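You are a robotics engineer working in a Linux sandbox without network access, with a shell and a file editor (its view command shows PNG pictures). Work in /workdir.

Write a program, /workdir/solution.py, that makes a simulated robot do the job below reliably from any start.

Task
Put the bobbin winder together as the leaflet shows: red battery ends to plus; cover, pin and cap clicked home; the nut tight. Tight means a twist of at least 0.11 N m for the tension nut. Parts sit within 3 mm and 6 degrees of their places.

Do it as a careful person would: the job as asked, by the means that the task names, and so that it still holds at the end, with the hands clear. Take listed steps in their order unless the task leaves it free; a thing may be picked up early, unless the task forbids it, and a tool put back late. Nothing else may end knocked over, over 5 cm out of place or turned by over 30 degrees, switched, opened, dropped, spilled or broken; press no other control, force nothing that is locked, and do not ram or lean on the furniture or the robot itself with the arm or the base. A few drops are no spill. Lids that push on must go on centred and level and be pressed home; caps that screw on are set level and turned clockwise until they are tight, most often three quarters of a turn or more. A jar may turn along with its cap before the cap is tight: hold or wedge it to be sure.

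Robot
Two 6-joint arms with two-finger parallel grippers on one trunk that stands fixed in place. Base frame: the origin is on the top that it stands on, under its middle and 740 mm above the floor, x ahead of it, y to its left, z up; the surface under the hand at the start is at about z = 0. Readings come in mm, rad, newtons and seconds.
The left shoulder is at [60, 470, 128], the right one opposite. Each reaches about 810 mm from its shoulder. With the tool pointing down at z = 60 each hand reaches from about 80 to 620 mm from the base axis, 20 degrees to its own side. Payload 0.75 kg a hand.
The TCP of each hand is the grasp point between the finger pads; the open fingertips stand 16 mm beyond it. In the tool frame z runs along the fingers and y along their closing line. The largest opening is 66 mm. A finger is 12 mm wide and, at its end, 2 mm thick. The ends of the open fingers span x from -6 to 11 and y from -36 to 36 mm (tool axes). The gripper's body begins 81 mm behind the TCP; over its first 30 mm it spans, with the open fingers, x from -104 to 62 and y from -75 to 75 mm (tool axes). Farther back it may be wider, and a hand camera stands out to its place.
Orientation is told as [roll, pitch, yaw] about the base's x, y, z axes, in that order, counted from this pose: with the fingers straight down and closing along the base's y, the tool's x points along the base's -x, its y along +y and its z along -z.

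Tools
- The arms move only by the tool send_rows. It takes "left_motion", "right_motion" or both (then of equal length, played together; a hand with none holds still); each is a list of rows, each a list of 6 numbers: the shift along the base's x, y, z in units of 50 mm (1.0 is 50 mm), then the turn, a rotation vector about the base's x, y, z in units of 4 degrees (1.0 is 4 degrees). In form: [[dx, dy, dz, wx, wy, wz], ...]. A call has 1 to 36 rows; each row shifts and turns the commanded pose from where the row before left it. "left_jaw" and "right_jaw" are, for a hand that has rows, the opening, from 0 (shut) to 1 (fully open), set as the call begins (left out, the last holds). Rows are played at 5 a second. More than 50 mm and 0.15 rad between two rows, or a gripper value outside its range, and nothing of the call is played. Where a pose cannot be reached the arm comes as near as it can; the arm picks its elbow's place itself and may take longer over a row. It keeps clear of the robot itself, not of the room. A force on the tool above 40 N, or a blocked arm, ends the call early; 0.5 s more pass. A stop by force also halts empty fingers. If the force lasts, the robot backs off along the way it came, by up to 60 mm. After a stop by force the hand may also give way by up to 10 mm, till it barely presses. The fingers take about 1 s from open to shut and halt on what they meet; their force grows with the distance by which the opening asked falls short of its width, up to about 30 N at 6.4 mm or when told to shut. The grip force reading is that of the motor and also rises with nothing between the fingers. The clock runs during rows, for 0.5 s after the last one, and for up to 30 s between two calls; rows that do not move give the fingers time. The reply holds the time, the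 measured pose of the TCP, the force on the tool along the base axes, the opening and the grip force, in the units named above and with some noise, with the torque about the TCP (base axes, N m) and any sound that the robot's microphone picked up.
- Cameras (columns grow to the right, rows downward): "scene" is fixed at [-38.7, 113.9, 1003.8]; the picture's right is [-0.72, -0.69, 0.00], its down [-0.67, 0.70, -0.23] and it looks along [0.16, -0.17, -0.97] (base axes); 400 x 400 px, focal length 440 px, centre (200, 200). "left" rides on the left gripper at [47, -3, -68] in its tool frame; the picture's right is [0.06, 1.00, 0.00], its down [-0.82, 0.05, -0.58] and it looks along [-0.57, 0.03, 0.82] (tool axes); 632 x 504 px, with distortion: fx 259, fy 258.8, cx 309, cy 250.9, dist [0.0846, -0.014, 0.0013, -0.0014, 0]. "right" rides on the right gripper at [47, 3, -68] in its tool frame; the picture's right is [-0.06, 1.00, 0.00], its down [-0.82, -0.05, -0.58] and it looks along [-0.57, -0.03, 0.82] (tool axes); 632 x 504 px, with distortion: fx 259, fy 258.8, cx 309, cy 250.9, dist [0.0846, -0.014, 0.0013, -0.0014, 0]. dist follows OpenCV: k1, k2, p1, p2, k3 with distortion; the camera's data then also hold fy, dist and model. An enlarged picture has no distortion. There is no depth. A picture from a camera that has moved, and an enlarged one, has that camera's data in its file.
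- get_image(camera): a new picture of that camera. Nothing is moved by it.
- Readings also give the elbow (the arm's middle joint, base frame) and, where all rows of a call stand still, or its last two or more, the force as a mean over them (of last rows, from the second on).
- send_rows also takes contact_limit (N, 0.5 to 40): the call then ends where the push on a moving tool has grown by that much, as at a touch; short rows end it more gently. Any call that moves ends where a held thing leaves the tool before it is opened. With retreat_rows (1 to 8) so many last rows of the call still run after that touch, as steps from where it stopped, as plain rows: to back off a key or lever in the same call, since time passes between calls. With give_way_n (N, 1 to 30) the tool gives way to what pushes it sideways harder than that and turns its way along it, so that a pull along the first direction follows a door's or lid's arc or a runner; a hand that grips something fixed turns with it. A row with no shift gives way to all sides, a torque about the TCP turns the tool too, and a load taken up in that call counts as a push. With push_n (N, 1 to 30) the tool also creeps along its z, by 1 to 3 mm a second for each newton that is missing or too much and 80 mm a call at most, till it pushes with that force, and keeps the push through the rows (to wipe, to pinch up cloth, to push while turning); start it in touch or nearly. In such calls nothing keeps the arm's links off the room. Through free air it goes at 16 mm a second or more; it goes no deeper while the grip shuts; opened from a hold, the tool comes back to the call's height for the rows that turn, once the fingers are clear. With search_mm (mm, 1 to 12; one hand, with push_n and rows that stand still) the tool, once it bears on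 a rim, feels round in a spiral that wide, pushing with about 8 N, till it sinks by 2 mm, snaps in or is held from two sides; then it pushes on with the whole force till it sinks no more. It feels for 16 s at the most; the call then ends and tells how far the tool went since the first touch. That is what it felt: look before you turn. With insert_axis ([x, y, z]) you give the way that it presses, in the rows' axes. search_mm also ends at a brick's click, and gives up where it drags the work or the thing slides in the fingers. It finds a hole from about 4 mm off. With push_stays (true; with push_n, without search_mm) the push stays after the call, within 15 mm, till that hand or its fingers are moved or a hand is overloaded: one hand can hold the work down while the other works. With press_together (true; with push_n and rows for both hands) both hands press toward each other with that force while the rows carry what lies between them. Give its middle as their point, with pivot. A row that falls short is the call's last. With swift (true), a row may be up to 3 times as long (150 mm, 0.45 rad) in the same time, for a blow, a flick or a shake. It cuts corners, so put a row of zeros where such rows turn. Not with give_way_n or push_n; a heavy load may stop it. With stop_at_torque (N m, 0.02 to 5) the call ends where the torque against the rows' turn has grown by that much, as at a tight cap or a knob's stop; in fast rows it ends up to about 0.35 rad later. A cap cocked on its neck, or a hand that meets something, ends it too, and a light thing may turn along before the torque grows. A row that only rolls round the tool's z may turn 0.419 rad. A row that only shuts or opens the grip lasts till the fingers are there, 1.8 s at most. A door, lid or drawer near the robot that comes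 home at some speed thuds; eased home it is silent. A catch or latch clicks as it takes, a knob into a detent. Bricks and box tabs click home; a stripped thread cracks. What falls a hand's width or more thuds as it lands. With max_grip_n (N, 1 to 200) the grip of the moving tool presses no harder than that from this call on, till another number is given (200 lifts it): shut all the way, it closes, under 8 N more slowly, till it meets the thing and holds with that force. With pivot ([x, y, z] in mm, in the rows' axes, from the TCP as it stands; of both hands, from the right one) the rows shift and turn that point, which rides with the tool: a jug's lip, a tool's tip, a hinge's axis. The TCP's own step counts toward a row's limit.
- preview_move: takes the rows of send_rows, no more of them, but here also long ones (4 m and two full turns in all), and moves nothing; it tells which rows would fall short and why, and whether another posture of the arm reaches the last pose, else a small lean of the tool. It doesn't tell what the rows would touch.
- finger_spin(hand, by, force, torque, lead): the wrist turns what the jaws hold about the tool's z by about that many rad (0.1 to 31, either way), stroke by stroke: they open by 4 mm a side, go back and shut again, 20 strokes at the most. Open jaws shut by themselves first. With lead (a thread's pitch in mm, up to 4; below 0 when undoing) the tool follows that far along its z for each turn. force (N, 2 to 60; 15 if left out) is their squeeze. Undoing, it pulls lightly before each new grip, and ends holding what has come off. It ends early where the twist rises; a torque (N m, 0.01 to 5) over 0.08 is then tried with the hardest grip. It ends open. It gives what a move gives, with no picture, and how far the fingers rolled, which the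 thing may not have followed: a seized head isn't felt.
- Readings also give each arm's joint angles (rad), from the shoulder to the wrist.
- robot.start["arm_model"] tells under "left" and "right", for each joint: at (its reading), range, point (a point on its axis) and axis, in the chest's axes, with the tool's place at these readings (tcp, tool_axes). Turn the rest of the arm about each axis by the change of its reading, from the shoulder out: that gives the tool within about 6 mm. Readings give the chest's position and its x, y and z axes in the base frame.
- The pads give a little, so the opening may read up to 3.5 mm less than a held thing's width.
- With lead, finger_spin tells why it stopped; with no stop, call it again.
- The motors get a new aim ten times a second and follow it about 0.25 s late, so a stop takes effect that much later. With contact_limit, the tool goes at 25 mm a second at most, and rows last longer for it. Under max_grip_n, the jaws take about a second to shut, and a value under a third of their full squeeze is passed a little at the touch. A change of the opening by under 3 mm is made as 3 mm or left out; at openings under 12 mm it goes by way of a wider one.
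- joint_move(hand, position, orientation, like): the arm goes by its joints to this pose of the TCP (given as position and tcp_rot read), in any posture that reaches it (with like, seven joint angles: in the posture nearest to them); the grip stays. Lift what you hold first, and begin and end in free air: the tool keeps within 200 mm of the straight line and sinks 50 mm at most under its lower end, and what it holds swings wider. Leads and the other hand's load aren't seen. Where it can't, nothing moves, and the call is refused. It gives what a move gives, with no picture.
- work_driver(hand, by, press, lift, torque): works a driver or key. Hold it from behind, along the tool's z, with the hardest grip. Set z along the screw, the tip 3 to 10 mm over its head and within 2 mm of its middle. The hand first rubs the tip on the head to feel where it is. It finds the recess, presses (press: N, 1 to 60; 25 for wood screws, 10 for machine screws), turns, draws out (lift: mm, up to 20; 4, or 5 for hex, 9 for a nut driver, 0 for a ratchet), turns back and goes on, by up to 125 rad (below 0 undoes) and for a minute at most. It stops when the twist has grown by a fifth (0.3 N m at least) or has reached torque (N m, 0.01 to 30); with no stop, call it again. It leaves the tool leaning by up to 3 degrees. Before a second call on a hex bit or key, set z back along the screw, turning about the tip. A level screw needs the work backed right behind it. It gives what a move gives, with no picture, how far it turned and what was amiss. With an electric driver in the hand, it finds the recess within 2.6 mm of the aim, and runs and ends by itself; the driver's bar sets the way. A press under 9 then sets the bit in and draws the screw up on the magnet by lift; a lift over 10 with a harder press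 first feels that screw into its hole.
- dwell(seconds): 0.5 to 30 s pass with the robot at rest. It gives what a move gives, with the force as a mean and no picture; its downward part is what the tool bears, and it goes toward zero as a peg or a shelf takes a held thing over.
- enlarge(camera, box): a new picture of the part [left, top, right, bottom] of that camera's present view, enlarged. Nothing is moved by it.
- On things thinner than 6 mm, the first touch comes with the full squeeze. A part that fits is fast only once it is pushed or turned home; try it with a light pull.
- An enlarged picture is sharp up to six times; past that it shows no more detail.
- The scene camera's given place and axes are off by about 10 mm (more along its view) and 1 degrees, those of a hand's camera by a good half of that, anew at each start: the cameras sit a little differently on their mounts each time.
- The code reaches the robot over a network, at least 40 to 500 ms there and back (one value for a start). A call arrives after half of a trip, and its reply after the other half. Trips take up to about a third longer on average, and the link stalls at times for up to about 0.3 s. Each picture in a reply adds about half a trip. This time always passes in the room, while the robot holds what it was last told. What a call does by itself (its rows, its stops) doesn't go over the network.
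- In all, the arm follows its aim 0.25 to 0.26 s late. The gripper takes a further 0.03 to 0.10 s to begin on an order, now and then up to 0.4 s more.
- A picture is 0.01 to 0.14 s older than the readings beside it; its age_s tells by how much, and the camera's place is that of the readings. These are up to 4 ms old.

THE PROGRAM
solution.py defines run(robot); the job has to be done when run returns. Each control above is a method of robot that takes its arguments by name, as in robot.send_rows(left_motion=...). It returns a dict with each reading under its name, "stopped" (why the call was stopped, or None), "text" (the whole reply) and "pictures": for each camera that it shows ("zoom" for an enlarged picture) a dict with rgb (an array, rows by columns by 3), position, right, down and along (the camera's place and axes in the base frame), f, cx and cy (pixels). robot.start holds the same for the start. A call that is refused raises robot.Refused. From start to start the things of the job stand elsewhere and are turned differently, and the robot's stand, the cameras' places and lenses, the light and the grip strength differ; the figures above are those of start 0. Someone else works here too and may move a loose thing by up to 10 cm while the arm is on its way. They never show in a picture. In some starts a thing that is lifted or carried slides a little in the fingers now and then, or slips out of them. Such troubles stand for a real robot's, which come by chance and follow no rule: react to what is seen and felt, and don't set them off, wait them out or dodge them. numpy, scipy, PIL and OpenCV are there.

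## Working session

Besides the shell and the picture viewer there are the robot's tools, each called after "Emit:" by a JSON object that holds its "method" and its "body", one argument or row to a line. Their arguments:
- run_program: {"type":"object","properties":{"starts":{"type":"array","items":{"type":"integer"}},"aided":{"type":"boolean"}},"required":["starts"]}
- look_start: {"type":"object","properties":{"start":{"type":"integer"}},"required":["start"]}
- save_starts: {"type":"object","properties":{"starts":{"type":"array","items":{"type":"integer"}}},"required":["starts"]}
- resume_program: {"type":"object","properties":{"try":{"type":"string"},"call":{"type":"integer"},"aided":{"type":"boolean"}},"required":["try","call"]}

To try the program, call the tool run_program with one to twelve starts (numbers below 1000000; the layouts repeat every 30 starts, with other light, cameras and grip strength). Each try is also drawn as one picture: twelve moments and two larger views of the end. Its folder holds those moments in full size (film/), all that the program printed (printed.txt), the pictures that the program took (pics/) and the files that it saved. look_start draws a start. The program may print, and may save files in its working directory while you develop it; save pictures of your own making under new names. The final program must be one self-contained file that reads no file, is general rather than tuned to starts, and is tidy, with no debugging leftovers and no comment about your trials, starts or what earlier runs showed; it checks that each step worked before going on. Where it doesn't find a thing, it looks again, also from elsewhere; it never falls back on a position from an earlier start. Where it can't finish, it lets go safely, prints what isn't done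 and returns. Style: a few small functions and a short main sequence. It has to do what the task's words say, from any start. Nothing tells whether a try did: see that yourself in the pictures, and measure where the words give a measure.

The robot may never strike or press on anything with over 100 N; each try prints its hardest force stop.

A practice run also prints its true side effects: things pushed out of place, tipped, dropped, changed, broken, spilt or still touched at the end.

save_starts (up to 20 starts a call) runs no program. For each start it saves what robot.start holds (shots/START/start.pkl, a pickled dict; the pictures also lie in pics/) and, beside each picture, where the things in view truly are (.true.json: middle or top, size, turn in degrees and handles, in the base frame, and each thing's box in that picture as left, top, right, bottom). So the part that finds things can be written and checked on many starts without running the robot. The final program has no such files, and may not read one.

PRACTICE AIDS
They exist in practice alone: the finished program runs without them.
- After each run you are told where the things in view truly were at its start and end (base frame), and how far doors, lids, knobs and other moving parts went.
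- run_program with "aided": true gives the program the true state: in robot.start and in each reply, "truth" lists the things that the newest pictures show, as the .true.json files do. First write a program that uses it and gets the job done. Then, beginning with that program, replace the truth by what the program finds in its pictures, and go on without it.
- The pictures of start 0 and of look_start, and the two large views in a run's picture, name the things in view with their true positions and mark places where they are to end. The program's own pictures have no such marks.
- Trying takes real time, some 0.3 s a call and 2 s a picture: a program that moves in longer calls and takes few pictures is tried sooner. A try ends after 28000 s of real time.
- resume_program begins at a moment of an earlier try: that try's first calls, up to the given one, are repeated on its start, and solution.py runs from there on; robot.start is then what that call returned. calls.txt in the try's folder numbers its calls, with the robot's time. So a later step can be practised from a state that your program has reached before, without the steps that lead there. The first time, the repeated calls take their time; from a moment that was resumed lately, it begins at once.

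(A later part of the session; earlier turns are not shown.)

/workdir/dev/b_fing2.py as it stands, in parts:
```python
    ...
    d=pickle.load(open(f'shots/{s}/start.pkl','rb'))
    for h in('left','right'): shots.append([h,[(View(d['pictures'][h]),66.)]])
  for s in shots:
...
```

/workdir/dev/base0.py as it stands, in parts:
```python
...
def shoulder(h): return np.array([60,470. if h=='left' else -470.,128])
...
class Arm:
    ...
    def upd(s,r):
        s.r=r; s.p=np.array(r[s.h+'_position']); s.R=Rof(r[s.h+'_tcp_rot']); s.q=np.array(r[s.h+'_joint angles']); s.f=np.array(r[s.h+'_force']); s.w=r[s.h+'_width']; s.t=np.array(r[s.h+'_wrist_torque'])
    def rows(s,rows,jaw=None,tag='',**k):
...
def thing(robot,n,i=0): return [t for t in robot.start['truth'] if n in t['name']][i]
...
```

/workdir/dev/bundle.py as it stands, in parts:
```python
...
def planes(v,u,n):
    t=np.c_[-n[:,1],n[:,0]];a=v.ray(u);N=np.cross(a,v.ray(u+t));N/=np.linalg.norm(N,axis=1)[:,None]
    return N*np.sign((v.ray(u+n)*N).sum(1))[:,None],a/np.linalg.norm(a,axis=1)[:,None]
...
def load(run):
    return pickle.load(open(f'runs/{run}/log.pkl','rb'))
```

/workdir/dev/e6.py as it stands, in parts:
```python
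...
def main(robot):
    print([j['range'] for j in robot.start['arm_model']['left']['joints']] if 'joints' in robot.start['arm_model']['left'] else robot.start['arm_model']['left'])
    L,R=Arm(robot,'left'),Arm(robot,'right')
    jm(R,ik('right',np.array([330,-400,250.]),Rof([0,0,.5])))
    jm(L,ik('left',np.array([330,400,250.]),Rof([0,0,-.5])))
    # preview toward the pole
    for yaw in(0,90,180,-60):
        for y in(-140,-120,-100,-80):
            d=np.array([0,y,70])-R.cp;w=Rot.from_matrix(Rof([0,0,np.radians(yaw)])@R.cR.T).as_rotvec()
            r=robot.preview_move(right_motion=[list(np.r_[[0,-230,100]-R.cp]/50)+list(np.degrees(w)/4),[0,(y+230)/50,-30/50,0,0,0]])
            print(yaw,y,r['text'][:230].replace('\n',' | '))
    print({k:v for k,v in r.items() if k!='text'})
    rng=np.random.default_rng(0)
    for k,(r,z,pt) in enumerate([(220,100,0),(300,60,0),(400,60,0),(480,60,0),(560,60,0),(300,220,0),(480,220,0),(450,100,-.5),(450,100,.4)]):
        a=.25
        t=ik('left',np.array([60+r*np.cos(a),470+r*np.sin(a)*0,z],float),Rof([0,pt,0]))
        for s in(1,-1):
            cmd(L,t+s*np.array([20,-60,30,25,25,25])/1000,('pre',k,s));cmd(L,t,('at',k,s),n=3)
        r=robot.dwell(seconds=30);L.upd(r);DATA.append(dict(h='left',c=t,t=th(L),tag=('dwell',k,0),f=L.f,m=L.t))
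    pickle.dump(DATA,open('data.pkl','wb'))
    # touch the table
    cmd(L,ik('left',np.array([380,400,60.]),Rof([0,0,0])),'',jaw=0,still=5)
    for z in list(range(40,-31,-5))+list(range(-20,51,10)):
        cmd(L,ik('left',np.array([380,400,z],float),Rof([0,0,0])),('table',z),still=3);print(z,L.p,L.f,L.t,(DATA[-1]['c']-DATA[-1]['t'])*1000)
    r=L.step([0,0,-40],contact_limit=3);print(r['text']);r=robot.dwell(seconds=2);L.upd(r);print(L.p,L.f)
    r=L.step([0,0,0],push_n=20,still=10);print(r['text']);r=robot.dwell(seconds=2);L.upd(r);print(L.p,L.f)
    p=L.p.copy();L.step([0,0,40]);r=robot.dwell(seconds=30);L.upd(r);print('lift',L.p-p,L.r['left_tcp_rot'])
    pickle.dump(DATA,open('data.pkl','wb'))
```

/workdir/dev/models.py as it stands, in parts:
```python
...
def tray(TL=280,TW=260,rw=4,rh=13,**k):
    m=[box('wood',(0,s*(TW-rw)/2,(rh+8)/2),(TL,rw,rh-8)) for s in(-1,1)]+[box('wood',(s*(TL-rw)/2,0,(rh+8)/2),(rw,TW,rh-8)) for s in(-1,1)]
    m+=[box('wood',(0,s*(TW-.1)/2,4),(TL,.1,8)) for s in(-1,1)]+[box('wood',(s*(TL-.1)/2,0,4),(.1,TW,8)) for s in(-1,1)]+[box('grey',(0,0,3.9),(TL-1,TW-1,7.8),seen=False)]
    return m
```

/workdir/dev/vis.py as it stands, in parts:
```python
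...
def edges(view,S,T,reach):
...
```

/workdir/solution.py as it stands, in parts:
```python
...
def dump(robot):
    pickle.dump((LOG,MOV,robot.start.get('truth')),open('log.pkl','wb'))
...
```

```bash
cd /workdir
mkdir -p src; cat > src/10_geometry.py <<'EOF'
"""Puts the bobbin winder together.

The left arm does the fitting; the right arm passes it the parts that lie out of its reach.
Things are found and measured by fitting the outlines of convex models to the hand cameras'
pictures. Lengths are in mm and angles in rad, and poses are 4 x 4 matrices in the base frame.
"""
import itertools
from functools import cached_property, lru_cache

import cv2
import numpy as np
from numpy.linalg import inv, norm
from scipy.optimize import least_squares
from scipy.spatial import ConvexHull
from scipy.spatial.transform import Rotation

DEG = np.pi / 180


class Setback(Exception):
    """A step did not work out."""


# ---------------------------------------------------------------- geometry

def shift(x=0, y=0, z=0):
    pose = np.eye(4)
    pose[:3, 3] = x, y, z
    return pose


def turn(x=0, y=0, z=0):
    pose = np.eye(4)
    pose[:3, :3] = cv2.Rodrigues(np.array([x, y, z], float))[0]
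    return pose


def twist(six):
    """The pose made of a shift and a rotation vector."""
    return shift(*six[:3]) @ turn(*six[3:])


def change(start, end):
    """The shift and the rotation vector that lead from one pose to another."""
    spin = Rotation.from_matrix(end[:3, :3] @ start[:3, :3].T).as_rotvec()
    return np.r_[end[:3, 3] - start[:3, 3], spin]


def apply(pose, points):
    return np.asarray(points) @ pose[:3, :3].T + pose[:3, 3]


def yaw_of(pose):
    return np.arctan2(pose[1, 0], pose[0, 0])


def unit(vectors):
    return vectors / (norm(vectors, axis=-1, keepdims=True) + 1e-12)


def grid(*axes):
    return np.stack(np.meshgrid(*axes, indexing="ij"), -1).reshape(-1, len(axes))


def span(reach, step):
    return np.arange(-(reach // step), reach // step + 1) * step


class Piece:
    """A convex piece of one colour; with no colour it only hides things and stands in the way."""

    def __init__(self, colour, corners):
        self.colour, self.corners = colour, np.array(corners, float)
        hull = ConvexHull(self.corners)
        self.planes, self.triangles = hull.equations, hull.simplices
        self.walls = np.unique(hull.equations.round(6), axis=0)
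        self.middle = self.corners.mean(0)
        self.radius = norm(self.corners - self.middle, axis=1).max()
        face, k = np.nonzero(hull.neighbors > np.arange(len(hull.simplices))[:, None])
        self.edge_faces = np.c_[face, hull.neighbors[face, k]]
        self.edge_ends = np.c_[hull.simplices[face, (k + 1) % 3], hull.simplices[face, (k + 2) % 3]]

    def moved(self, pose):
        return Piece(self.colour, apply(pose, self.corners))

    def gap(self, points):
        return (points @ self.walls[:, :3].T + self.walls[:, 3]).max(1)

    def hit(self, eye, points):
        """Where the rays from eye (0) to points (1) enter the piece; infinite where they miss."""
        entry, rays = np.full(len(points), np.inf), points - eye
        near = norm(np.cross(rays, self.middle - eye), axis=1) < self.radius * norm(rays, axis=1)
        if near.any():
            slope = rays[near] @ self.walls[:, :3].T + 1e-12
            cross = -(self.walls[:, :3] @ eye + self.walls[:, 3]) / slope
            first = np.where(slope < 0, cross, 0).max(1)
            entry[near] = np.where(first < np.where(slope > 0, cross, np.inf).min(1), first, np.inf)
        return entry

    @cached_property
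    def cloud(self):
        """Points spread over the surface."""
        step, points = np.clip(self.radius / 18, 2, 9), []
        for a, b, c in self.corners[self.triangles]:
            n = int(max(norm(a - b), norm(b - c), norm(c - a)) / step * 1.5) + 2
            u = grid(*[np.linspace(0, 1, n)] * 2)
            points.append(a + u[u.sum(1) < 1.001] @ np.array([b - a, c - a]))
        points = np.vstack(points)
        return points[np.unique(np.round(points / step), axis=0, return_index=True)[1]]


def lathe(colour, profile, x=0, y=0):
    """A round piece with a profile of (radius, height) points."""
    around = np.arange(32) * np.pi / 16
    return Piece(colour, [(x + r * np.cos(a), y + r * np.sin(a), z) for r, z in profile for a in around])


def drum(colour, radius, bottom, top, x=0, y=0, bevel=0):
    profile = [(radius - bevel, bottom), (radius, bottom + bevel), (radius, top - bevel), (radius - bevel, top)]
    return lathe(colour, sorted(set(profile)), x, y)


def box(colour, middle, size, bevel=0):
    rounding = unit(grid(*[(0, 1)] * 3)[1:])
    return Piece(colour, [np.add(middle, side * (np.divide(size, 2) - bevel + bevel * way))
                          for side in grid(*[(-1, 1)] * 3) for way in rounding])
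EOF
cat > src/20_things.py <<'EOF'


# ---------------------------------------------------------------- the things and their places

DECK, TRAY_FLOOR = 36, 8
SOCKET, STUD, SPINDLE = (-80, 10), (-5, -34), (75, -34)
DOWN = turn(y=np.pi)


def bore(radius, z, colour="black"):
    return drum(colour, radius, z, z + 0.02)


def body_model():
    model = [box("white", (0, 0, DECK / 2), (240, 140, DECK), 4),
             drum("teal", 11, DECK, 50, *SOCKET), drum("teal", 10, DECK, 46, *STUD), drum("teal", 9, DECK, 46, *SPINDLE),
             lathe("metal", [(3, 46), (3, 82.5), (2, 84)], *STUD), lathe("metal", [(3, 46), (3, 60.5), (2, 62)], *SPINDLE)]
    model += [box("black", (40 + x, 36 + y, DECK + 3.5), (5.8, 2.9, 7)) for x in (-47, -8.8, 8.8, 47) for y in (-9.15, 9.15)]
    model += [box("metal", (40 + x, 36, DECK + 6), (4, 14, 12)) for x in (-55.8, 0, 55.8)]
    for x in (0, -55.8):
        model += [box("black", (x + 54.6, 16.1, DECK), (8.1, 3.5, 0.1)),
                  box("black", (x + 80.7, 13.8, DECK), (7.8, 2.7, 0.1)), box("black", (x + 80.7, 13.8, DECK), (2.7, 7.8, 0.1))]
    return model


def tray_model():
    model = [box(None, (0, 0, 3.95), (279, 259, 7.9)), drum("wood", 10.5, TRAY_FLOOR, 25, 100, 90)]
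    for side in (-1, 1):
        model += [box("wood", (0, side * 128, 10), (280, 4, 4)), box("wood", (0, side * 130, 4), (280, 0.1, 8)),
                  box("wood", (side * 138, 0, 10), (4, 260, 4)), box("wood", (side * 140, 0, 4), (0.1, 260, 8))]
        model += [box("wood", (-90, y + side * 9, 9.5), (30, 4.8, 3)) for y in (-35, -90)]
    model += [drum("wood", 2.5, TRAY_FLOOR, 14, x, 25) for x in (0, 50)]
    model += [drum(None, 8, TRAY_FLOOR, 14, x, y) for x, y in ((-100, 90), (-35, 90), (-100, 25), (-50, 25), (100, 25))]
    return model + [drum(None, 3, 14, 22, x, y) for x, y in ((-100, 90), (-35, 90), (-100, 25), (-50, 25), (100, 25))]


def leaflet_model():
    sheet = [(x, y + back, z) for x in (-210, 210) for y, z in ((-96, 0), (94, 263)) for back in (0, 2)]
    return [Piece("white", sheet), Piece(None, [(x, y, z) for x in (-190, 190) for y, z in ((-85, 0), (94, 0), (94, 245))])]


class Thing:
    """Something on the table. Its frame has the origin in the middle of its underside."""

    def __init__(self, name, model, width=0, bite=0, depth=0, squeeze=12, symmetry="round"):
        self.name, self.model, self.symmetry = name, model, symmetry
        self.width, self.squeeze = width, squeeze
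        self.bite, self.depth = bite, depth
        self.corners = np.vstack([piece.corners for piece in model])
        self.height = self.corners[:, 2].max()
        self.pose = None
        self.seat = None

    @cached_property
    def cloud(self):
        return np.vstack([piece.cloud for piece in self.model])


def make_things():
    """A part is gripped across its width at the height bite, the fingertips going depth beyond that."""
    along_x = shift(z=7) @ turn(y=np.pi / 2)
    battery = [drum("black", 7, -25, 8).moved(along_x), drum("red", 7, 8, 24).moved(along_x)]
    disc = [lathe("metal", [(10.5, 0), (12.5, 2), (10.5, 4)]), bore(4, 4, "metal")]
    spool = [drum("white", 19, 0, 2.3), drum("red", 17.8, 2.3, 53.7), drum("white", 19, 53.7, 56), bore(5.2, 56)]
    things = [
        Thing("body", body_model(), symmetry=None), Thing("tray", tray_model(), symmetry=None),
        Thing("leaflet", leaflet_model(), symmetry=None),
        Thing("first battery", battery, 14, 7, 3.5, 15, "roll"), Thing("second battery", battery, 14, 7, 3.5, 15, "roll"),
        Thing("cover", [box("teal", (0, 0, 9.5), (123, 28.6, 19), 0.5)], 28.6, 13, 7, 15, "half"),
        Thing("pin", [drum("metal", 3.7, 0, 98, bevel=1)], 7.4, 80, 10, 25),
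        Thing("rest", [drum("yellow", 23, 0, 7, bevel=0.8), bore(5.3, 7, "metal")], 46, 3.5, 2.5),
        Thing("spool", spool, 37, 46, 10),
        Thing("cap", [drum("teal", 20, 0, 4, bevel=0.6), drum("teal", 8.7, 4, 16, bevel=0.6), bore(4.1, 16)], 17.4, 11, 5, 20),
        Thing("first disc", disc, 25, 2, 2), Thing("second disc", disc, 25, 2, 2),
        Thing("spring", [drum("metal", 5.8, 0, 14)], 11.6, 8, 5, 8),
        Thing("nut", [drum("black", 13.3, 5, 15, bevel=0.5), drum(None, 7, 0, 5), bore(3.9, 15, "metal")], 26.6, 10, 4, 15),
        Thing("bobbin", [drum("blue", 12.6, 0, 1), drum(None, 6, 1, 10), drum("blue", 12.6, 10, 11), bore(3.8, 11)], 25.2, 5.5, 5)]
    return {thing.name: thing for thing in things}


TRAY_PLACES = {"first battery": (-90, -35, 8), "second battery": (-90, -90, 8), "cover": (50, -65, 8),
               "pin": (100, 90, 8), "rest": (-35, 90, 15), "cap": (-100, 90, 15), "first disc": (-100, 25, 16),
               "second disc": (-50, 25, 16), "spring": (0, 25, 8), "nut": (50, 25, 8), "bobbin": (100, 25, 14)}

# In the leaflet's order: the part's place on the body, and how far above it the part first meets its seat.
SEATS = {"first battery": ((12, 36, DECK), 12), "second battery": ((68, 36, DECK), 12), "cover": ((40, 36, DECK), 14),
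         "pin": ((*SOCKET, DECK), 14), "rest": ((*SOCKET, 50), 84), "spool": ((*SOCKET, 57), 77), "cap": ((*SOCKET, 118), 16),
         "first disc": ((*STUD, 46), 38), "second disc": ((*STUD, 50), 34), "spring": ((*STUD, 54), 30),
         "nut": ((*STUD, 68), 16), "bobbin": ((*SPINDLE, 46), 16)}
EOF
cat > src/30_vision.py <<'EOF'


# ---------------------------------------------------------------- fitting models to pictures

# Weights on log red, green and blue that tell a colour from what lies behind it; metal may be lighter or darker.
TINTS = {"teal": (-1, 0.5, 0.5), "yellow": (0.5, 0.5, -1), "red": (1, -0.5, -0.5), "blue": (-1, 0, 1),
         "wood": (1, 0, -1), "black": (-0.2, -0.2, -0.2), "white": (0.6, 0, 0), "metal": (0, 0, 0)}


class View:
    """A picture with its lens; eye is the camera's pose, and screens are the (model, pose) that may hide things."""

    def __init__(self, picture):
        self.rgb = cv2.GaussianBlur(np.asarray(picture["rgb"], np.float32), (0, 0), 0.6)
        self.size = np.array(self.rgb.shape[1::-1])
        self.focal = np.array([picture["f"], picture.get("fy", picture["f"])])
        self.centre = np.array([picture["cx"], picture["cy"]]) - 0.5
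        self.distortion = picture.get("dist", [0] * 5)
        self.eye, self.screens = np.eye(4), []

    def project(self, points):
        local = (points - self.eye[:3, 3]) @ self.eye[:3, :3]
        x, y = np.moveaxis(np.clip(local[..., :2] / np.maximum(local[..., 2:], 1e-3), -1.6, 1.6), -1, 0)
        k1, k2, p1, p2, k3 = self.distortion
        r = x * x + y * y
        radial = 1 + r * (k1 + r * (k2 + r * k3))
        bent = [x * radial + 2 * p1 * x * y + p2 * (r + 2 * x * x), y * radial + 2 * p2 * x * y + p1 * (r + 2 * y * y)]
        return np.stack(bent, -1) * self.focal + self.centre

    def inside(self, pixels):
        return ((pixels > 3) & (pixels < self.size - 4)).all(-1)

    def sample(self, pixels):
        return cv2.remap(self.rgb, pixels.astype(np.float32), None, cv2.INTER_LINEAR, borderMode=cv2.BORDER_REPLICATE)

    def scale(self, point):
        """Pixels to the mm at that point."""
        return self.focal[0] / norm(point - self.eye[:3, 3])

    def shows(self, points):
        shown = self.inside(self.project(points))
        for model, pose in self.screens:
            back = inv(pose)
            eye, local = apply(back, self.eye[:3, 3]), apply(back, points)
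            for piece in model:
                shown &= piece.hit(eye, local) > 1 - 0.7 / norm(local - eye, axis=1)
        return shown


def silhouette(piece, eye, step):
    """Points along the outline of a piece, step rad apart as seen from eye, with their outward normals."""
    facing = piece.planes[:, :3] @ eye + piece.planes[:, 3] > 0
    rim = facing[piece.edge_faces[:, 0]] != facing[piece.edge_faces[:, 1]]
    if not rim.any():
        return np.zeros((0, 3)), np.zeros((0, 3))
    a, b = piece.corners[piece.edge_ends[rim].T]
    normals = np.cross(unit(a - eye), unit(b - eye))
    along = np.r_[0, np.cumsum(norm(normals, axis=1))]
    normals = unit(normals) * np.sign(((a - piece.middle) * normals).sum(1))[:, None]
    count = int(np.clip(along[-1] / step, 10, 300))
    at = (np.arange(count) + 0.5) / count * along[-1]
    k = np.searchsorted(along, at) - 1
    return a[k] + (b - a)[k] * ((at - along[k]) / np.diff(along)[k])[:, None], normals[k]


def outline(view, model, pose, step=4):
    """Rows of point, normal (both in the model's frame) and tint along those outlines that the model leaves open."""
    eye, rows = apply(inv(pose), view.eye[:3, 3]), []
    for index, piece in enumerate(model):
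        if piece.colour:
            points, normals = silhouette(piece, eye, step / view.focal[0])
            rows.append(np.c_[points, normals, np.tile([*TINTS[piece.colour], index], (len(points), 1))])
    rows = np.vstack(rows)
    beside, shown = rows[:, :3] + 0.3 * rows[:, 3:6], np.ones(len(rows), bool)
    colours = np.array([piece.colour for piece in model])[rows[:, 9].astype(int)]
    for index, piece in enumerate(model):
        limit = np.where(colours == piece.colour, 1e9, 1 - 0.5 / norm(beside - eye, axis=1))
        shown &= (piece.hit(eye, beside) > limit) | (rows[:, 9] == index)
    return rows[shown, :9]


def across(view, rows, pose):
    """The outline's pixels and the outward directions there."""
    points, normals = apply(pose, rows[:, :3]), rows[:, 3:6] @ pose[:3, :3].T
    pixels = view.project(points)
    tangent = view.project(points + 0.05 * unit(np.cross(normals, points - view.eye[:3, 3]))) - pixels
    out = unit(tangent[:, ::-1] * (-1, 1))
    return pixels, out * np.sign(((view.project(points + 0.05 * normals) - pixels) * out).sum(1))[:, None]


def contrast(inner, outer, tints):
    """How well pairs of colours fit the inside and the outside of an outline."""
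    step = np.log((inner + 12) / (outer + 12))
    return np.where(tints.any(-1), (step * tints).sum(-1), 0.6 * np.abs(step.mean(-1)))


def find_edges(view, model, pose, reach):
    """For points of the outline: the best edge within reach pixels, its direction and its weight."""
    rows = outline(view, model, pose)
    rows = rows[view.shows(apply(pose, rows[:, :3] + 0.3 * rows[:, 3:6]))]
    if not len(rows):
        return None
    pixels, out = across(view, rows, pose)
    offsets = span(reach + 2, 0.5)
    colours = view.sample(pixels[:, None] + out[:, None] * offsets[:, None])
    slope, offsets = norm(colours[:, :-4] - colours[:, 4:], axis=2), offsets[3:-3]
    score = np.minimum(contrast(colours[:, 1:-5], colours[:, 5:-1], rows[:, None, 6:]), 0.25)
    score *= (slope[:, 1:-1] >= slope[:, :-2]) & (slope[:, 1:-1] > slope[:, 2:])
    score *= np.exp(-0.5 * (offsets / reach) ** 2)
    k, best = np.arange(len(rows)), score.argmax(1)
    a, b, c = (slope[k, best + i] for i in range(3))
    found = offsets[best] + np.clip(0.25 * (a - c) / np.minimum(a - 2 * b + c, -1e-6), -0.5, 0.5)
    return rows[:, :3], pixels + out * found[:, None], out, np.clip((score[k, best] - 0.02) / 0.08, 0, 1)


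def fit(views, model, guess, doubt, reaches=(10, 6, 4, 2, 2)):
    """Pulls the model onto the edges; doubt is how far guess may be off along and about the model's axes.

    Returns the pose, the share of the outline that lies on edges, and the fit's information matrix.
    """
    move, prior = np.zeros(6), np.diag(np.array(doubt, float) ** -2)
    for reach in reaches:
        found = [(view, *edges) for view in views if (edges := find_edges(view, model, guess @ twist(move), reach))]
        if sum(len(edges[1]) for edges in found) < 8:
            return guess, 0, prior

        def misses(six):
            pose = guess @ twist(six)
            return np.concatenate([((view.project(apply(pose, points)) - pixels) * out).sum(1)
                                   for view, points, pixels, out, _ in found])

        weights = np.concatenate([edges[4] for edges in found])
        for tight in 0.5 * 0.6 ** np.arange(4):
            miss = misses(move)
            slopes = np.stack([(misses(move + d) - miss) / 1e-4 for d in np.eye(6) * 1e-4], 1)
            trust = weights / (1 + (miss / (reach * tight + 0.4)) ** 2) ** 2
            information = slopes.T @ (slopes * trust[:, None]) + prior
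            move = move - np.linalg.solve(information, slopes.T @ (trust * miss) + prior @ move)
    return guess @ twist(move), (weights * (np.abs(misses(move)) < 1.2)).mean(), information


def sweep(view, model, pose, shifts, gap, count=60):
    """Scores the model's outline, with colours taken gap mm to either side, at each shift from pose."""
    rows = outline(view, model, pose, max(2, min(12, 2 * view.scale(pose[:3, 3]))))
    rows = rows[np.linspace(0, len(rows) - 1, min(count, len(rows))).astype(int)]
    points, out = apply(pose, rows[:, :3]), across(view, rows, pose)[1] * max(1.2, gap * view.scale(pose[:3, 3]))
    pixels = view.project(points + shifts[:, None])
    score = contrast(view.sample(pixels - out), view.sample(pixels + out), rows[:, 6:])
    return (np.clip(score, -0.2, 0.25) * view.inside(pixels)).mean(1)
EOF
cat > src/40_arm.py <<'EOF'


# ---------------------------------------------------------------- the arms

UPPER_ARM, FOREARM, HAND = np.array([59.55, 0, 300]), 300, 199.8
PAD_X, TIP_Z, OPEN = 2.5, 16, 66
# Joint friction: how far the command leads a sliding joint, and a lead under which it only creeps.
LAG, CREEP = np.array([1, 0, 7, 3, 5, 2]) / 1000, np.array([2.4, 0, 5, 4, 5, 4]) / 1000


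def finger_model(width, colour="black", slack=0):
    tip = [(-2.6 - slack, 0.1 - slack, TIP_Z + slack), (7.6 + slack, 0.1 - slack, TIP_Z + slack),
           (-2.6 - slack, 1.6 + slack, TIP_Z + slack), (7.6 + slack, 1.6 + slack, TIP_Z + slack)]
    neck = [(-10.3 - slack, 2 - slack, -10), (12 + slack, 2 - slack, -10), (-8, 15.1 + slack, -10), (11.7 + slack, 15.1 + slack, -10)]
    root = [(-30, 3, -81), (25, 3, -81), (-25, 48, -81), (25, 48, -81)]
    return [Piece(shade, [(x, side * (width / 2 + y), z) for x, y, z in corners])
            for side in (-1, 1) for shade, corners in ((colour, tip + neck), (None, neck + root))]


@lru_cache(None)
def hand_model(width):
    return finger_model(width, None, 0.5) + [box(None, (-21, 0, -115), (166, 150, 68)), box(None, (0, 0, -195), (90, 90, 92))]


def camera_mount(side):
    along = unit(np.array([-0.5736, 0.0349 * side, 0.8184]))
    down = unit(np.cross(along, [0.0607 * side, 0.9982, 0]))
    mount = shift(47, -3 * side, -68.6)
    mount[:3, :3] = np.c_[np.cross(down, along), down, along]
    return mount


class Arm:
    """An arm with its hand and camera. Joint angles are as read; poses are true ones, by the calibration."""

    def __init__(self, robot, name):
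        self.robot, self.name, self.side = robot, name, 1 if name == "left" else -1
        self.shoulder = np.array([60, 470 * self.side, 128])
        self.errors = np.zeros(12)
        self.camera = camera_mount(self.side)
        self.held = self.grip = None
        self.opening = OPEN
        self.read(robot.start)
        self.aim, self.adrift = self.joints, True

    def links(self, q):
        """The poses of the elbow, the wrist and the tool."""
        elbow = shift(*self.shoulder) @ turn(z=q[0]) @ turn(y=q[1]) @ shift(*UPPER_ARM) @ turn(y=q[2])
        wrist = elbow @ shift(z=FOREARM) @ turn(z=q[3]) @ turn(y=q[4]) @ turn(z=q[5])
        return elbow, wrist, wrist @ shift(z=HAND)

    def angles(self, tool):
        x, y, z = tool[:3, 3] - HAND * tool[:3, 2] - self.shoulder
        upper, crook = norm(UPPER_ARM), np.arctan2(UPPER_ARM[0], UPPER_ARM[2])
        bend = np.arccos(np.clip((x * x + y * y + z * z - upper ** 2 - FOREARM ** 2) / (2 * upper * FOREARM), -1, 1))
        lean = np.arctan2(np.hypot(x, y), z) - np.arctan2(FOREARM * np.sin(bend), upper + FOREARM * np.cos(bend))
        w = (turn(z=np.arctan2(y, x)) @ turn(y=lean + bend)).T @ tool
        return np.array([np.arctan2(y, x), lean - crook, bend + crook, np.arctan2(w[1, 2], w[0, 2]),
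                         np.arccos(np.clip(w[2, 2], -1, 1)), np.arctan2(w[2, 1], -w[2, 0])])

    def true_pose(self, q):
        return self.links(q + self.errors[:6])[2] @ twist(self.errors[6:])

    def solve(self, pose):
        """The joint angles for a pose; None where the arm cannot or should not take it."""
        q = self.angles(pose @ inv(twist(self.errors[6:]))) - self.errors[:6]
        within = (-60 * DEG < -self.side * q[0] < 76.4 * DEG and -1.2 < q[1] < 1.18 and 0.55 < q[2] < 2.9
                  and abs(q[3]) < 2 and 0.25 < q[4] < 2.15 and abs(q[5]) < 3)
        return q if within else None

    def read(self, reply):
        self.reply = reply
        tool = shift(*reply[self.name + "_position"])
        tool[:3, :3] = Rotation.from_euler("xyz", reply[self.name + "_tcp_rot"]).as_matrix()
        self.joints = self.angles(tool @ DOWN)
        self.width = reply[self.name + "_width"]

    @property
    def pose(self):
        return self.true_pose(self.joints)

    def friction(self, q):
        """The command's offset that bears the arm's weight, and the leads that slide and creep each joint."""
        reach = norm(self.links(q)[1][:2, 3] - self.shoulder[:2])
        band = np.eye(6)[1] * (0.0045 + 3.4e-5 * reach)
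        return np.array([0, -4.7e-5 * reach, -0.006, 0, -0.001, 0]), LAG + band, CREEP + 0.6 * band

    def send(self, aims, opening=None, **options):
        """Commands these joint angles, a row each."""
        tools, rows = [self.links(q)[2] for q in [self.aim, *aims]], []
        for start, end in zip(tools, tools[1:]):
            step = change(start, end)
            count = int(max(norm(step[:3]) / 45, norm(step[3:]) / 0.14)) + 1
            rows += [(step / count / np.repeat([50, 4 * DEG], 3)).tolist()] * count
        if opening is not None:
            self.opening = opening
            options[self.name + "_jaw"] = float(np.clip(opening / OPEN, 0, 1))
        for first in range(0, len(rows), 36):
            self.read(self.robot.send_rows(**{self.name + "_motion": rows[first:first + 36]}, **options))
            if self.reply["stopped"] or "short" in self.reply["text"]:
                self.aim, self.adrift = self.joints, True
                raise Setback(f"the {self.name} arm was stopped")
        self.aim = aims[-1]

    def follow(self, path, opening=None, **options):
        """Takes the joints along a path, the command leading each by its friction."""
        aims = []
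        for before, q in zip([self.joints, *path], path):
            weight, lag, _ = self.friction(q)
            aims.append(q + weight + lag * np.clip((q - before) * len(path) / 0.004, -1, 1))
        self.send(aims + aims[-1:], opening, **options)

    def line(self, start, goal, step):
        """The joint path of a straight move, or None."""
        move = change(start, goal)
        count = int(max(norm(move[:3]) / step, norm(move[3:]) / 0.08)) + 1
        path = [self.solve(shift(*start[:3, 3] + part[:3]) @ turn(*part[3:]) @ shift(*-start[:3, 3]) @ start)
                for part in np.linspace(0, move, count + 1)[1:]]
        return None if any(q is None for q in path) else path

    def move(self, goal, step=8, opening=None, **options):
        path = self.line(self.pose, goal, step)
        if path is None:
            raise Setback(f"the {self.name} arm cannot go straight there")
        self.follow(path, opening, **options)

    def rest(self, rows=1, opening=None, **options):
        """Holds still with no push, while the jaws move."""
        self.send([self.joints + self.friction(self.joints)[0]] * rows, opening, **options)

    def settle(self, goal, point, within=0.4):
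        """Brings a point of the tool to where it is at goal, sliding joints that are far off and creeping the others."""
        target = self.solve(goal)
        for _ in range(0 if target is None else 14):
            off = change(self.pose @ shift(*point), goal @ shift(*point))
            if norm(off[:2]) < within and abs(off[2]) < 1 and norm(off[3:]) < 0.012:
                break
            miss = target - self.joints
            weight, lag, creep = self.friction(self.joints)
            lead = np.where(np.abs(miss) > 0.004, miss + lag * np.sign(miss), creep * np.clip(miss / 0.001, -1, 1))
            self.send([self.joints + weight + lead] * 6)

    def anchor(self):
        """After a stop the robot's commanded pose is not known exactly; a joint move sets it anew."""
        tool = self.links(self.aim)[2]
        try:
            self.read(self.robot.joint_move(
                hand=self.name, position=tool[:3, 3].tolist(), like=self.reply[self.name + "_joint angles"],
                orientation=Rotation.from_matrix((tool @ DOWN)[:3, :3]).as_euler("xyz").tolist()))
            self.adrift = False
        except self.robot.Refused:
            pass

    def picture(self, points=None):
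        """A view from the hand's camera, enlarged around these points if there are any."""
        if points is None:
            view = self.plain = View(picture := self.robot.get_image(camera=self.name)["pictures"][self.name])
        else:
            self.plain.eye = self.pose @ self.camera
            pixels, size = self.plain.project(points), self.plain.size
            part = max((np.ptp(pixels, axis=0) / size).max(), self.plain.scale(points.mean(0)) / 6)
            half = size * np.clip(part, 1 / 6, 1) / 2
            middle = np.clip((pixels.min(0) + pixels.max(0)) / 2, half, size - half)
            corners = np.r_[middle - half, middle + half].round().astype(int).tolist()
            view = View(picture := self.robot.enlarge(camera=self.name, box=corners)["pictures"]["zoom"])
        view.joints = self.joints
        view.eye = self.pose @ self.camera
        view.screens = [(hand_model(round(self.width))[:4], self.pose)]
        return view
EOF
python - <<'EOF'
import pickle,numpy as np
LOG,MOV,T=pickle.load(open('/workdir/runs/009_start10/log.pkl','rb'))
for c in LOG[:3]: print({k:(v if k!='rgb' else v.shape) for k,v in c.items() if k in('position','right','down','along','f','cx','cy','rgb','age_s','box','p')})
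EOF
```

```text
{'position': array([260.8, 370.7, 264.2]), 'right': array([ 0.4496,  0.8932, -0.0023]), 'down': array([ 0.7476, -0.375 ,  0.5481]), 'along': array([ 0.4888, -0.2481, -0.8363]), 'f': 259.0, 'cx': 309.0, 'cy': 250.9, 'age_s': 0.109, 'rgb': (504, 632, 3), 'p': array([300.8, 349.5, 193.5])}
{'position': array([260.8, 370.7, 264.2]), 'right': array([ 0.4496,  0.8932, -0.0023]), 'down': array([ 0.7476, -0.375 ,  0.5481]), 'along': array([ 0.4888, -0.2481, -0.8363]), 'f': 661.0, 'cx': 312.9, 'cy': 303.9, 'age_s': 0.129, 'rgb': (504, 632, 3), 'p': array([300.8, 349.5, 193.5]), 'box': [185, 130, 435, 330]}
{'position': array([260.8, 370.6, 263.5]), 'right': array([4.499e-01, 8.931e-01, 5.000e-04]), 'down': array([ 0.7439, -0.375 ,  0.5531]), 'along': array([ 0.4941, -0.2485, -0.8331]), 'f': 259.0, 'cx': 309.0, 'cy': 250.9, 'age_s': 0.138, 'rgb': (504, 632, 3), 'p': array([301.2, 349.6, 193.2])}
```

```bash
cd /workdir; python - <<'EOF'
s=open('src/40_arm.py').read()
a=s.index('def camera_mount');b=s.index('class Arm:')
s=s[:a]+'''def told_camera(picture):
    pose = shift(*picture["position"])
    pose[:3, :3] = Rotation.from_matrix(np.c_[picture["right"], picture["down"], picture["along"]]).as_matrix()
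    return pose


'''+s[b:]
s=s.replace('''        self.camera = camera_mount(self.side)
''','').replace('''        self.aim, self.adrift = self.joints, True

    def links''','''        self.aim, self.adrift = self.joints, True
        self.plain = View(robot.start["pictures"][name])
        self.camera = self.told_mount = inv(self.pose) @ told_camera(robot.start["pictures"][name])

    def links''')
a=s.index('    def picture')
s=s[:a]+'''    def picture(self, points=None):
        """A view from the hand's camera, enlarged around these points if there are any."""
        if points is None:
            picture = self.robot.get_image(camera=self.name)["pictures"][self.name]
        else:
            self.plain.eye = self.pose @ self.camera
            pixels, size = self.plain.project(points), self.plain.size
            part = max((np.ptp(pixels, axis=0) / size).max(), self.plain.scale(points.mean(0)) / 6)
            half = size * np.clip(part, 1 / 6, 1) / 2
            middle = np.clip((pixels.min(0) + pixels.max(0)) / 2, half, size - half)
            corners = np.r_[middle - half, middle + half].round().astype(int).tolist()
            picture = self.robot.enlarge(camera=self.name, box=corners)["pictures"]["zoom"]
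        view = View(picture)
        self.joints = view.joints = self.angles(told_camera(picture) @ inv(self.told_mount))
        view.eye = self.pose @ self.camera
        view.screens = [(hand_model(round(self.width))[:4], self.pose)]
        return view
'''
open('src/40_arm.py','w').write(s)
EOF
cat > src/50_bench.py <<'EOF'


# ---------------------------------------------------------------- what stands where, and ways around it

RIGHT_WALL = -545
FRAME = [drum(None, 50, 0, 70), drum(None, 28, 70, 600)] + [drum(None, 85, 0, 200, 60, y) for y in (-470, 470)]


class Bench:
    """The two arms and what is known of the things."""

    def __init__(self, robot):
        self.left, self.right = Arm(robot, "left"), Arm(robot, "right")
        self.things = make_things()
        self.body, self.tray, self.leaflet = (self.things[name] for name in ("body", "tray", "leaflet"))
        self.sightings = []
        self.random = np.random.default_rng(0)

    def standing(self, *but):
        """The things whose place is known and that are in no hand."""
        return [t for t in self.things.values()
                if t.pose is not None and t not in (self.left.held, self.right.held, *but)]

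    def cloud(self, *but):
        return np.vstack([piece.cloud for piece in FRAME] + [apply(t.pose, t.cloud) for t in self.standing(*but)])

    def floor(self, points):
        """The height of the flat surface under each point."""
        height = np.zeros(len(points))
        for thing, half, level in (self.tray, (140, 130), TRAY_FLOOR), (self.body, (120, 70), DECK):
            if thing.pose is not None:
                height[(np.abs(apply(inv(thing.pose), points)[:, :2]) < half).all(1)] = level
        return height

    def put(self, thing, pose):
        """Notes a thing's new pose; the fitted parts go with the body."""
        thing.pose = pose
        for part in self.things.values():
            if part.seat is not None and thing is self.body:
                part.pose = pose @ part.seat

    def clearance(self, arm, q, cloud, opening=None):
        """The least gap between the room and the hand, with what it holds, at these joint angles."""
        tool, elbow = arm.true_pose(q), arm.links(q + arm.errors[:6])[0]
        shapes = [(hand_model(round(arm.width if opening is None else opening)), tool)]
        shapes += [(arm.held.model, tool @ arm.grip)] if arm.held else []
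        back_wall = 590 if self.leaflet.pose is None else self.leaflet.pose[0, 3] + 105
        gap = min(60, 3 * (elbow[1, 3] - RIGHT_WALL - 50))
        for model, pose in shapes:
            local = apply(inv(pose), cloud[norm(cloud - pose[:3, 3], axis=1) < 260])
            for piece in model:
                corners, near = apply(pose, piece.corners), local[norm(local - piece.middle, axis=1) < piece.radius + 30]
                gap = min(gap, corners[:, 2].min(), back_wall - corners[:, 0].max(), corners[:, 1].min() - RIGHT_WALL,
                          piece.gap(near).min() if len(near) else 30)
        return gap


def raised(arm, q, height):
    """Joint angles with the hand about so much higher."""
    lifted = arm.solve(shift(z=height) @ arm.true_pose(q))
    return q - np.eye(6)[1] * height / 450 if lifted is None else lifted


def route(bench, arm, goal):
    """A clear joint path from where the arm is to the joint angles goal."""
    cloud, start = bench.cloud(), arm.joints
    rooms = [(arm.true_pose(q)[:3, 3], min(bench.clearance(arm, q, cloud), 20) - 4) for q in (start, goal)]

    def clear(q):
        tip = arm.true_pose(q)[:3, 3]
        return bench.clearance(arm, q, cloud) > min(18, *[room + 0.15 * norm(tip - end) for end, room in rooms])

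    def path_by(stops):
        path = []
        for a, b in zip([start, *stops], [*stops, goal]):
            count = int(max(np.abs((b - a) / (0.06, 0.06, 0.07, 0.1, 0.1, 0.12))) + 1)
            path += list(np.linspace(a, b, count + 1)[1:])
        return path if all(clear(q) for q in path[1::2] + path[::2]) else None

    for up, down in (0, 0), (40, 40), (90, 40), (40, 90), (90, 90), (150, 90), (90, 150), (150, 150):
        if path := path_by([raised(arm, q, height) for q, height in ((start, up), (goal, down)) if height]):
            return path
    for _ in range(200):
        up, down = bench.random.uniform(0, 120, 2)
        heading, reach, height = bench.random.uniform((0.2, 280, 160), (1.3, 480, 300))
        over = arm.solve(shift(*arm.shoulder[:2], height) @ turn(z=-arm.side * heading) @ shift(reach)
                         @ turn(z=bench.random.uniform(-2, 2)) @ DOWN)
        if over is not None and (path := path_by([raised(arm, start, up), over, raised(arm, goal, down)])):
            return path
    raise Setback(f"no clear way for the {arm.name} arm")


def travel(bench, arm, pose, opening=None):
    goal = arm.solve(pose)
    if goal is None:
        raise Setback(f"out of the {arm.name} arm's reach")
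    arm.follow(route(bench, arm, goal), opening)
    if arm.adrift:
        arm.anchor()


def park(bench, arm):
    pose = shift(330, 400 * arm.side, 210) @ turn(z=-0.3 * arm.side) @ DOWN
    if norm(arm.pose[:3, 3] - pose[:3, 3]) > 40:
        travel(bench, arm, pose)
EOF
cat > src/60_look.py <<'EOF'


# ---------------------------------------------------------------- looking

def snap(bench, arm, thing, around=None):
    """A picture for measuring thing, which knows what may hide it."""
    view = arm.picture(around)
    view.screens += [(other.model, other.pose) for other in bench.standing(thing)]
    if arm.held not in (None, thing):
        view.screens.append((arm.held.model, arm.pose @ arm.grip))
    return view


def surroundings(thing, pose, margin):
    return np.vstack([apply(pose, thing.corners) + margin * way for way in np.r_[np.eye(3)[:2], -np.eye(3)[:2]]])


def candidates(view, thing, poses, reach, step, count):
    """The likeliest poses among those given, each shifted over the table by up to reach."""
    shifts, found = grid(span(reach, step), span(reach, step), [0]), []
    for pose in poses:
        scores = sweep(view, thing.model, pose, shifts, 0.7 * step)
        for _ in range(2):
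            best = scores.argmax()
            found.append((scores[best], shift(*shifts[best]) @ pose))
            scores[norm(shifts - shifts[best], axis=1) < max(8, 3 * step)] = -1
    return [pose for _, pose in sorted(found, key=lambda pair: -pair[0])[:count]]


def calibrate_camera(arm):
    """Finds the camera's true place on the hand from the open fingers."""
    fingers = finger_model(arm.width)
    views = [arm.picture(), arm.picture(apply(arm.pose, grid((-20, 20), (-55, 55), (-5, 20))))]
    for view in views:
        view.eye, view.screens = arm.told_mount, []
    shifts = grid(span(14, 1), span(12, 1), span(18, 2))
    guess = shift(*shifts[sweep(views[0], fingers, np.eye(4), shifts, 1).argmax()])
    pose, quality, _ = fit(views, fingers, guess, (3, 3, 4, 0.006, 0.006, 0.006))
    arm.camera = inv(pose) @ arm.told_mount
    return quality > 0.5


def calibrate_joints(bench):
    """Fits the arms' joint errors, and the places of body and tray, to all sightings of these two."""
    arms, marks = (bench.left, bench.right), [t for t in (bench.body, bench.tray) if t.pose is not None]
    doubt = np.tile([0.03, 0.02, 0.02, 0.05, 0.04, 0.05, 0.7, 0.7, 0.7, 0.005, 0.005, 0.005], 2)

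    def misses(x):
        for arm, errors in zip(arms, np.split(x[:24] * doubt, 2)):
            arm.errors = errors
        for mark, (a, b, yaw) in zip(marks, x[24:].reshape(-1, 3)):
            mark.pose = shift(a, b) @ turn(z=yaw / 100)
        return np.concatenate([x[:24]] + [weight @ change(np.eye(4), inv(arm.true_pose(q) @ seen) @ mark.pose)
                                          for arm, q, mark, seen, weight in bench.sightings])

    start = np.r_[np.r_[arms[0].errors, arms[1].errors] / doubt,
                  np.ravel([(*mark.pose[:2, 3], yaw_of(mark.pose) * 100) for mark in marks])]
    misses(least_squares(misses, start, loss="soft_l1", f_scale=2, max_nfev=15).x)


def sight(bench, arm, view, mark, guesses, reach):
    """Looks for the body or the tray near the guesses, and calibrates on it if it shows well."""
    doubt = (20, 20, 20, 0.1, 0.1, 0.1)
    tries = [fit([view], mark.model, pose, doubt, (12, 8, 5, 3)) for pose in candidates(view, mark, guesses, reach, 3, 4)]
    pose, quality, information = fit([view], mark.model, max(tries, key=lambda t: t[1])[0], doubt, (4, 2, 2))
    if quality < 0.55:
        return False
    spread = inv(information) + np.diag(np.repeat([0.4, 0.002], 3) ** 2)
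    seen = arm.camera @ inv(view.eye) @ pose
    bench.sightings.append((arm, view.joints, mark, seen, inv(np.linalg.cholesky(spread))))
    mark.pose = pose if mark.pose is None else mark.pose
    calibrate_joints(bench)
    return True


def viewpoint(bench, arm, point, yaw, height):
    """A pose near the given yaw and height from which the camera has point in free view, or None."""
    cloud = bench.cloud()
    for ahead, turned, lean in sorted(itertools.product((0, 40, -40, 80, 130), (0, 0.4, -0.4), (0, 0.25, 0.5)),
                                      key=lambda o: abs(o[0]) / 100 + abs(o[1]) + 2 * o[2]):
        pose = shift(*point[:2]) @ turn(z=yaw + turned) @ turn(y=-lean) @ shift(15 - ahead, 0, height) @ DOWN
        q = arm.solve(pose)
        if q is not None and bench.clearance(arm, q, cloud, OPEN) > 25:
            return pose
    return None


def study(bench, arm, mark, yaws, height):
    """Calibrates the arm on views of the body or the tray from several sides."""
    for k, yaw in enumerate(yaws):
        heading = np.arctan2(*(mark.pose[1::-1, 3] - arm.shoulder[1::-1]))
        pose = viewpoint(bench, arm, mark.pose[:3, 3], heading + yaw, height + 40 * (k % 2))
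        if pose is not None:
            travel(bench, arm, pose)
            known = sum(sighting[0] is arm for sighting in bench.sightings)
            turns = (0,) if known > 1 else span(4 * DEG, 2 * DEG)
            sight(bench, arm, snap(bench, arm, mark), mark, [mark.pose @ turn(z=a) for a in turns], 21 if known > 1 else 48)


def measure(bench, arm, thing, reach=12):
    """Measures a loose part that should lie within reach of where it was; returns how well it fitted."""
    view = snap(bench, arm, thing, surroundings(thing, thing.pose, reach))
    spin = 0.001 if thing.symmetry == "round" else 0.1
    tries = [fit([view], thing.model, pose, (3, 3, 1, 0.02, 0.02, spin), (8, 5, 3, 2))
             for pose in candidates(view, thing, [thing.pose], reach, 1, 2)]
    pose, quality, _ = max(tries, key=lambda t: t[1])
    if quality > 0.4:
        thing.pose = pose
    return quality


def measure_held(bench, arm):
    """Measures how the held part sits between the fingers."""
    thing = arm.held
    view = snap(bench, arm, thing, surroundings(thing, arm.pose @ arm.grip, 8))
    pose, quality, _ = fit([view], thing.model, arm.pose @ arm.grip, (1.5, 0.3, 1, 0.01, 0.04, 0.005), (12, 8, 5, 3, 2))
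    if quality > 0.3:
        arm.grip = inv(arm.pose) @ pose
    return quality


def measure_body(bench, arm, point):
    """Measures the body, most closely around that point of it."""
    body = bench.body
    views = [snap(bench, arm, body), snap(bench, arm, body, apply(body.pose, point) + grid((-45, 45), (-45, 45), [0]))]
    guess = candidates(views[0], body, [body.pose], 12, 2, 1)[0]
    pose, quality, _ = fit(views, body.model, guess, (4, 4, 1.5, 0.004, 0.004, 0.03), (8, 5, 3, 2, 2))
    if quality > 0.4:
        bench.put(body, pose)
    return quality
EOF
cat > src/dev_common.py <<'EOF'


# ================================================================ dev only
import pickle, time, sys
np.set_printoptions(precision=2, suppress=True, linewidth=200)
SHOT = [0]
def overlay(view, items, label=''):
    im = np.ascontiguousarray(view.raw[..., ::-1]).copy()
    im = (255 * (im / 255.) ** .8).astype(np.uint8)
    for model, pose, col in items:
        rows = outline(view, model, pose, 5)
        P = apply(pose, rows[:, :3]); ok = view.shows(P)
        for u in view.project(P[ok]): cv2.circle(im, tuple(np.round(u * 8).astype(int)), 5, col, -1, cv2.LINE_AA, 3)
    cv2.putText(im, label, (5, 18), 0, .55, (0, 255, 255), 1, cv2.LINE_AA)
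    return im
_vi = View.__init__
def vi(self, picture): _vi(self, picture); self.raw = np.asarray(picture['rgb']); self.truth = None
View.__init__ = vi
FITS = []
_fit = fit
def fit(views, model, guess, doubt, *a, **k):
    r = _fit(views, model, guess, doubt, *a, **k); FITS.append((views, model, guess, r)); return r
def traced(name):
    f = globals()[name]
    def g(*a, **k):
        FITS.clear(); t = time.time(); r = f(*a, **k)
        if FITS:
            views, model, guess, (pose, q, H) = FITS[-1] if name in ('sight',) else max(FITS, key=lambda x: x[3][1])
            th = [x for x in a if isinstance(x, Thing)]; arm = [x for x in a if isinstance(x, Arm)][0]
            th = th[0].name if th else arm.held.name if name == 'measure_held' else ''
            SHOT[0] += 1; d = change(np.eye(4), inv(guess) @ pose); d[3:] /= DEG
            print(f'  [{SHOT[0]:03d}] {name} {arm.name[0]} {th} q={q:.2f} at {pose[:3, 3].round(1)} tilt {np.degrees(np.arccos(min(1, pose[2, 2]))):.1f} d={d.round(1)} {time.time() - t:.1f}s')
            cv2.imwrite(f'f{SHOT[0]:03d}.jpg', overlay(views[-1], [(model, pose, (255, 0, 255))], f'{SHOT[0]} {name} {th} {q:.2f}'))
        return r
    globals()[name] = g
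for n in ('calibrate_camera', 'sight', 'measure', 'measure_held', 'measure_body'): traced(n)
_read = Arm.read
def read(self, reply):
    _read(self, reply)
    extra = [l for l in reply.get('text', '').split('\n') if not l.startswith(('left', 'right', 'chest', 'time_s', 'stops so far')) or 'short' in l]
    if extra and reply is not self.robot.start: print('    !', self.name[0], round(reply['time_s']), extra)
Arm.read = read
def truth_of(robot, name, k=0):
    t = [t for t in robot.start['truth'] if name in t['name']]
    return t[k] if len(t) > k else None
def from_truth(bench, robot):
    for th, n in (bench.body, 'winder body'), (bench.tray, 'tray'), (bench.leaflet, 'leaflet'):
        t = truth_of(robot, n); th.pose = shift(*t['centre'][:2]) @ turn(z=t['yaw'] * DEG)
def parts_from_truth(bench, robot):
    t = truth_of(robot, 'tray'); D = bench.tray.pose @ inv(shift(*t['centre'][:2]) @ turn(z=t['yaw'] * DEG))
    for name, at in TRAY_PLACES.items(): bench.things[name].pose = bench.tray.pose @ shift(*at)
    for name, n in ('cover', 'cover'), ('spool', 'thread'), ('cap', 'cap'), ('spring', 'spring'), ('nut', 'nut'):
        t = truth_of(robot, n); th = bench.things[name]
        if t: th.pose = D @ shift(*t['centre']) @ shift(z=-th.height / 2) @ turn(z=t['yaw'] * DEG)
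def begin(robot):
    bench = Bench(robot); from_truth(bench, robot)
    for arm in bench.right, bench.left:
        park(bench, arm); arm.rest(2, OPEN); calibrate_camera(arm); print(arm.camera[:3, 3])
    study(bench, bench.right, bench.tray, (0, -1.2, 1.2, -.5, 2, -2), 150); study(bench, bench.right, bench.body, (0,), 150); park(bench, bench.right)
    study(bench, bench.left, bench.body, (0, -1.2, 1.2, 2, -2), 150); study(bench, bench.left, bench.tray, (0, .8), 150)
    for arm in bench.right, bench.left: print(arm.errors[:6] / DEG, arm.errors[6:9], arm.errors[9:] / DEG)
    print(bench.body.pose[:2, 3], yaw_of(bench.body.pose) / DEG, bench.tray.pose[:2, 3], yaw_of(bench.tray.pose) / DEG)
    parts_from_truth(bench, robot)
    return bench
EOF
cat > src/dev_t1.py <<'EOF'
def run(robot):
    bench = begin(robot); arm = bench.left; D = []
    spot = bench.body.pose @ shift(-60, -40, DECK)
    at = lambda h: shift(*spot[:3, 3]) @ shift(z=16 + h) @ turn(z=-1) @ DOWN
    travel(bench, arm, at(30), 0); measure_body(bench, arm, (-60, -40, DECK)); spot = bench.body.pose @ shift(-60, -40, DECK)
    rng = np.random.default_rng(1)
    for i in range(6):
        S = shift(*rng.uniform(-3, 3, 2)); arm.move(S @ at(20)); arm.move(S @ at(8)); e0 = change(S @ at(8), arm.pose); t0 = arm.reply['time_s']
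        arm.settle(S @ at(8), (0, 0, 16)); e1 = change(S @ at(8), arm.pose); t1 = arm.reply['time_s']; arm.move(S @ at(2), 1.5)
        print('settle', e0[:3], e1[:3], round(t1 - t0), change(S @ at(2), arm.pose)[:3])
    for h in (1, 0, -1, -2, -3, -4, -6):
        arm.move(at(h), 1); print(h, change(at(0), arm.pose)[:3], arm.reply['left_force'])
    q0 = arm.joints; base = q0 + arm.friction(q0)[0]
    for d in ((0, 40, 0, 0, 0, 0), (0, 60, 20, 0, 0, 0), (0, 60, 40, 0, 0, 0), (0, 90, 40, 0, 0, 0), (0, 90, 60, 0, 0, 0), (0, 90, 60, 0, 20, 0), (0, 90, 60, 0, -20, 0), (10, 90, 60, 0, 0, 0), (-10, 90, 60, 0, 0, 0), (0, 90, 60, 20, 0, 0), (0, 90, 60, -20, 0, 0), (0, 40, 20, 0, 0, 0)):
        arm.send(list(np.linspace(arm.aim, base + np.array(d) / 1000, 4)[1:]) + [base + np.array(d) / 1000] * 4)
        print(d, ((arm.aim - arm.joints - base + q0) * 1000).round(), change(at(0), arm.pose)[:3], arm.reply['left_mean force'], arm.reply['left_wrist_torque'])
        D.append((arm.joints, arm.aim - arm.joints - base + q0, arm.reply['left_mean force'], arm.reply['left_wrist_torque']))
        if d == (0, 90, 60, 0, 0, 0): B = bench.body.pose; measure_body(bench, arm, (-60, -40, DECK)); bench.body.pose = B
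    pickle.dump(D, open('data.pkl', 'wb'))
    arm.move(at(30))
EOF
cat > tools/build.sh <<'EOF'
#!/bin/bash
# build.sh [dev tail]: joins src/[0-9]*.py (and the dev files) into solution.py
cd /workdir
if [ -n "$1" ]; then cat src/[0-9]*.py src/dev_common.py src/dev_$1.py > solution.py; else cat src/[0-9]*.py > solution.py; fi
python -m py_compile solution.py && wc -l solution.py
EOF
chmod +x tools/build.sh; tools/build.sh t1
```

```text
852 solution.py
```

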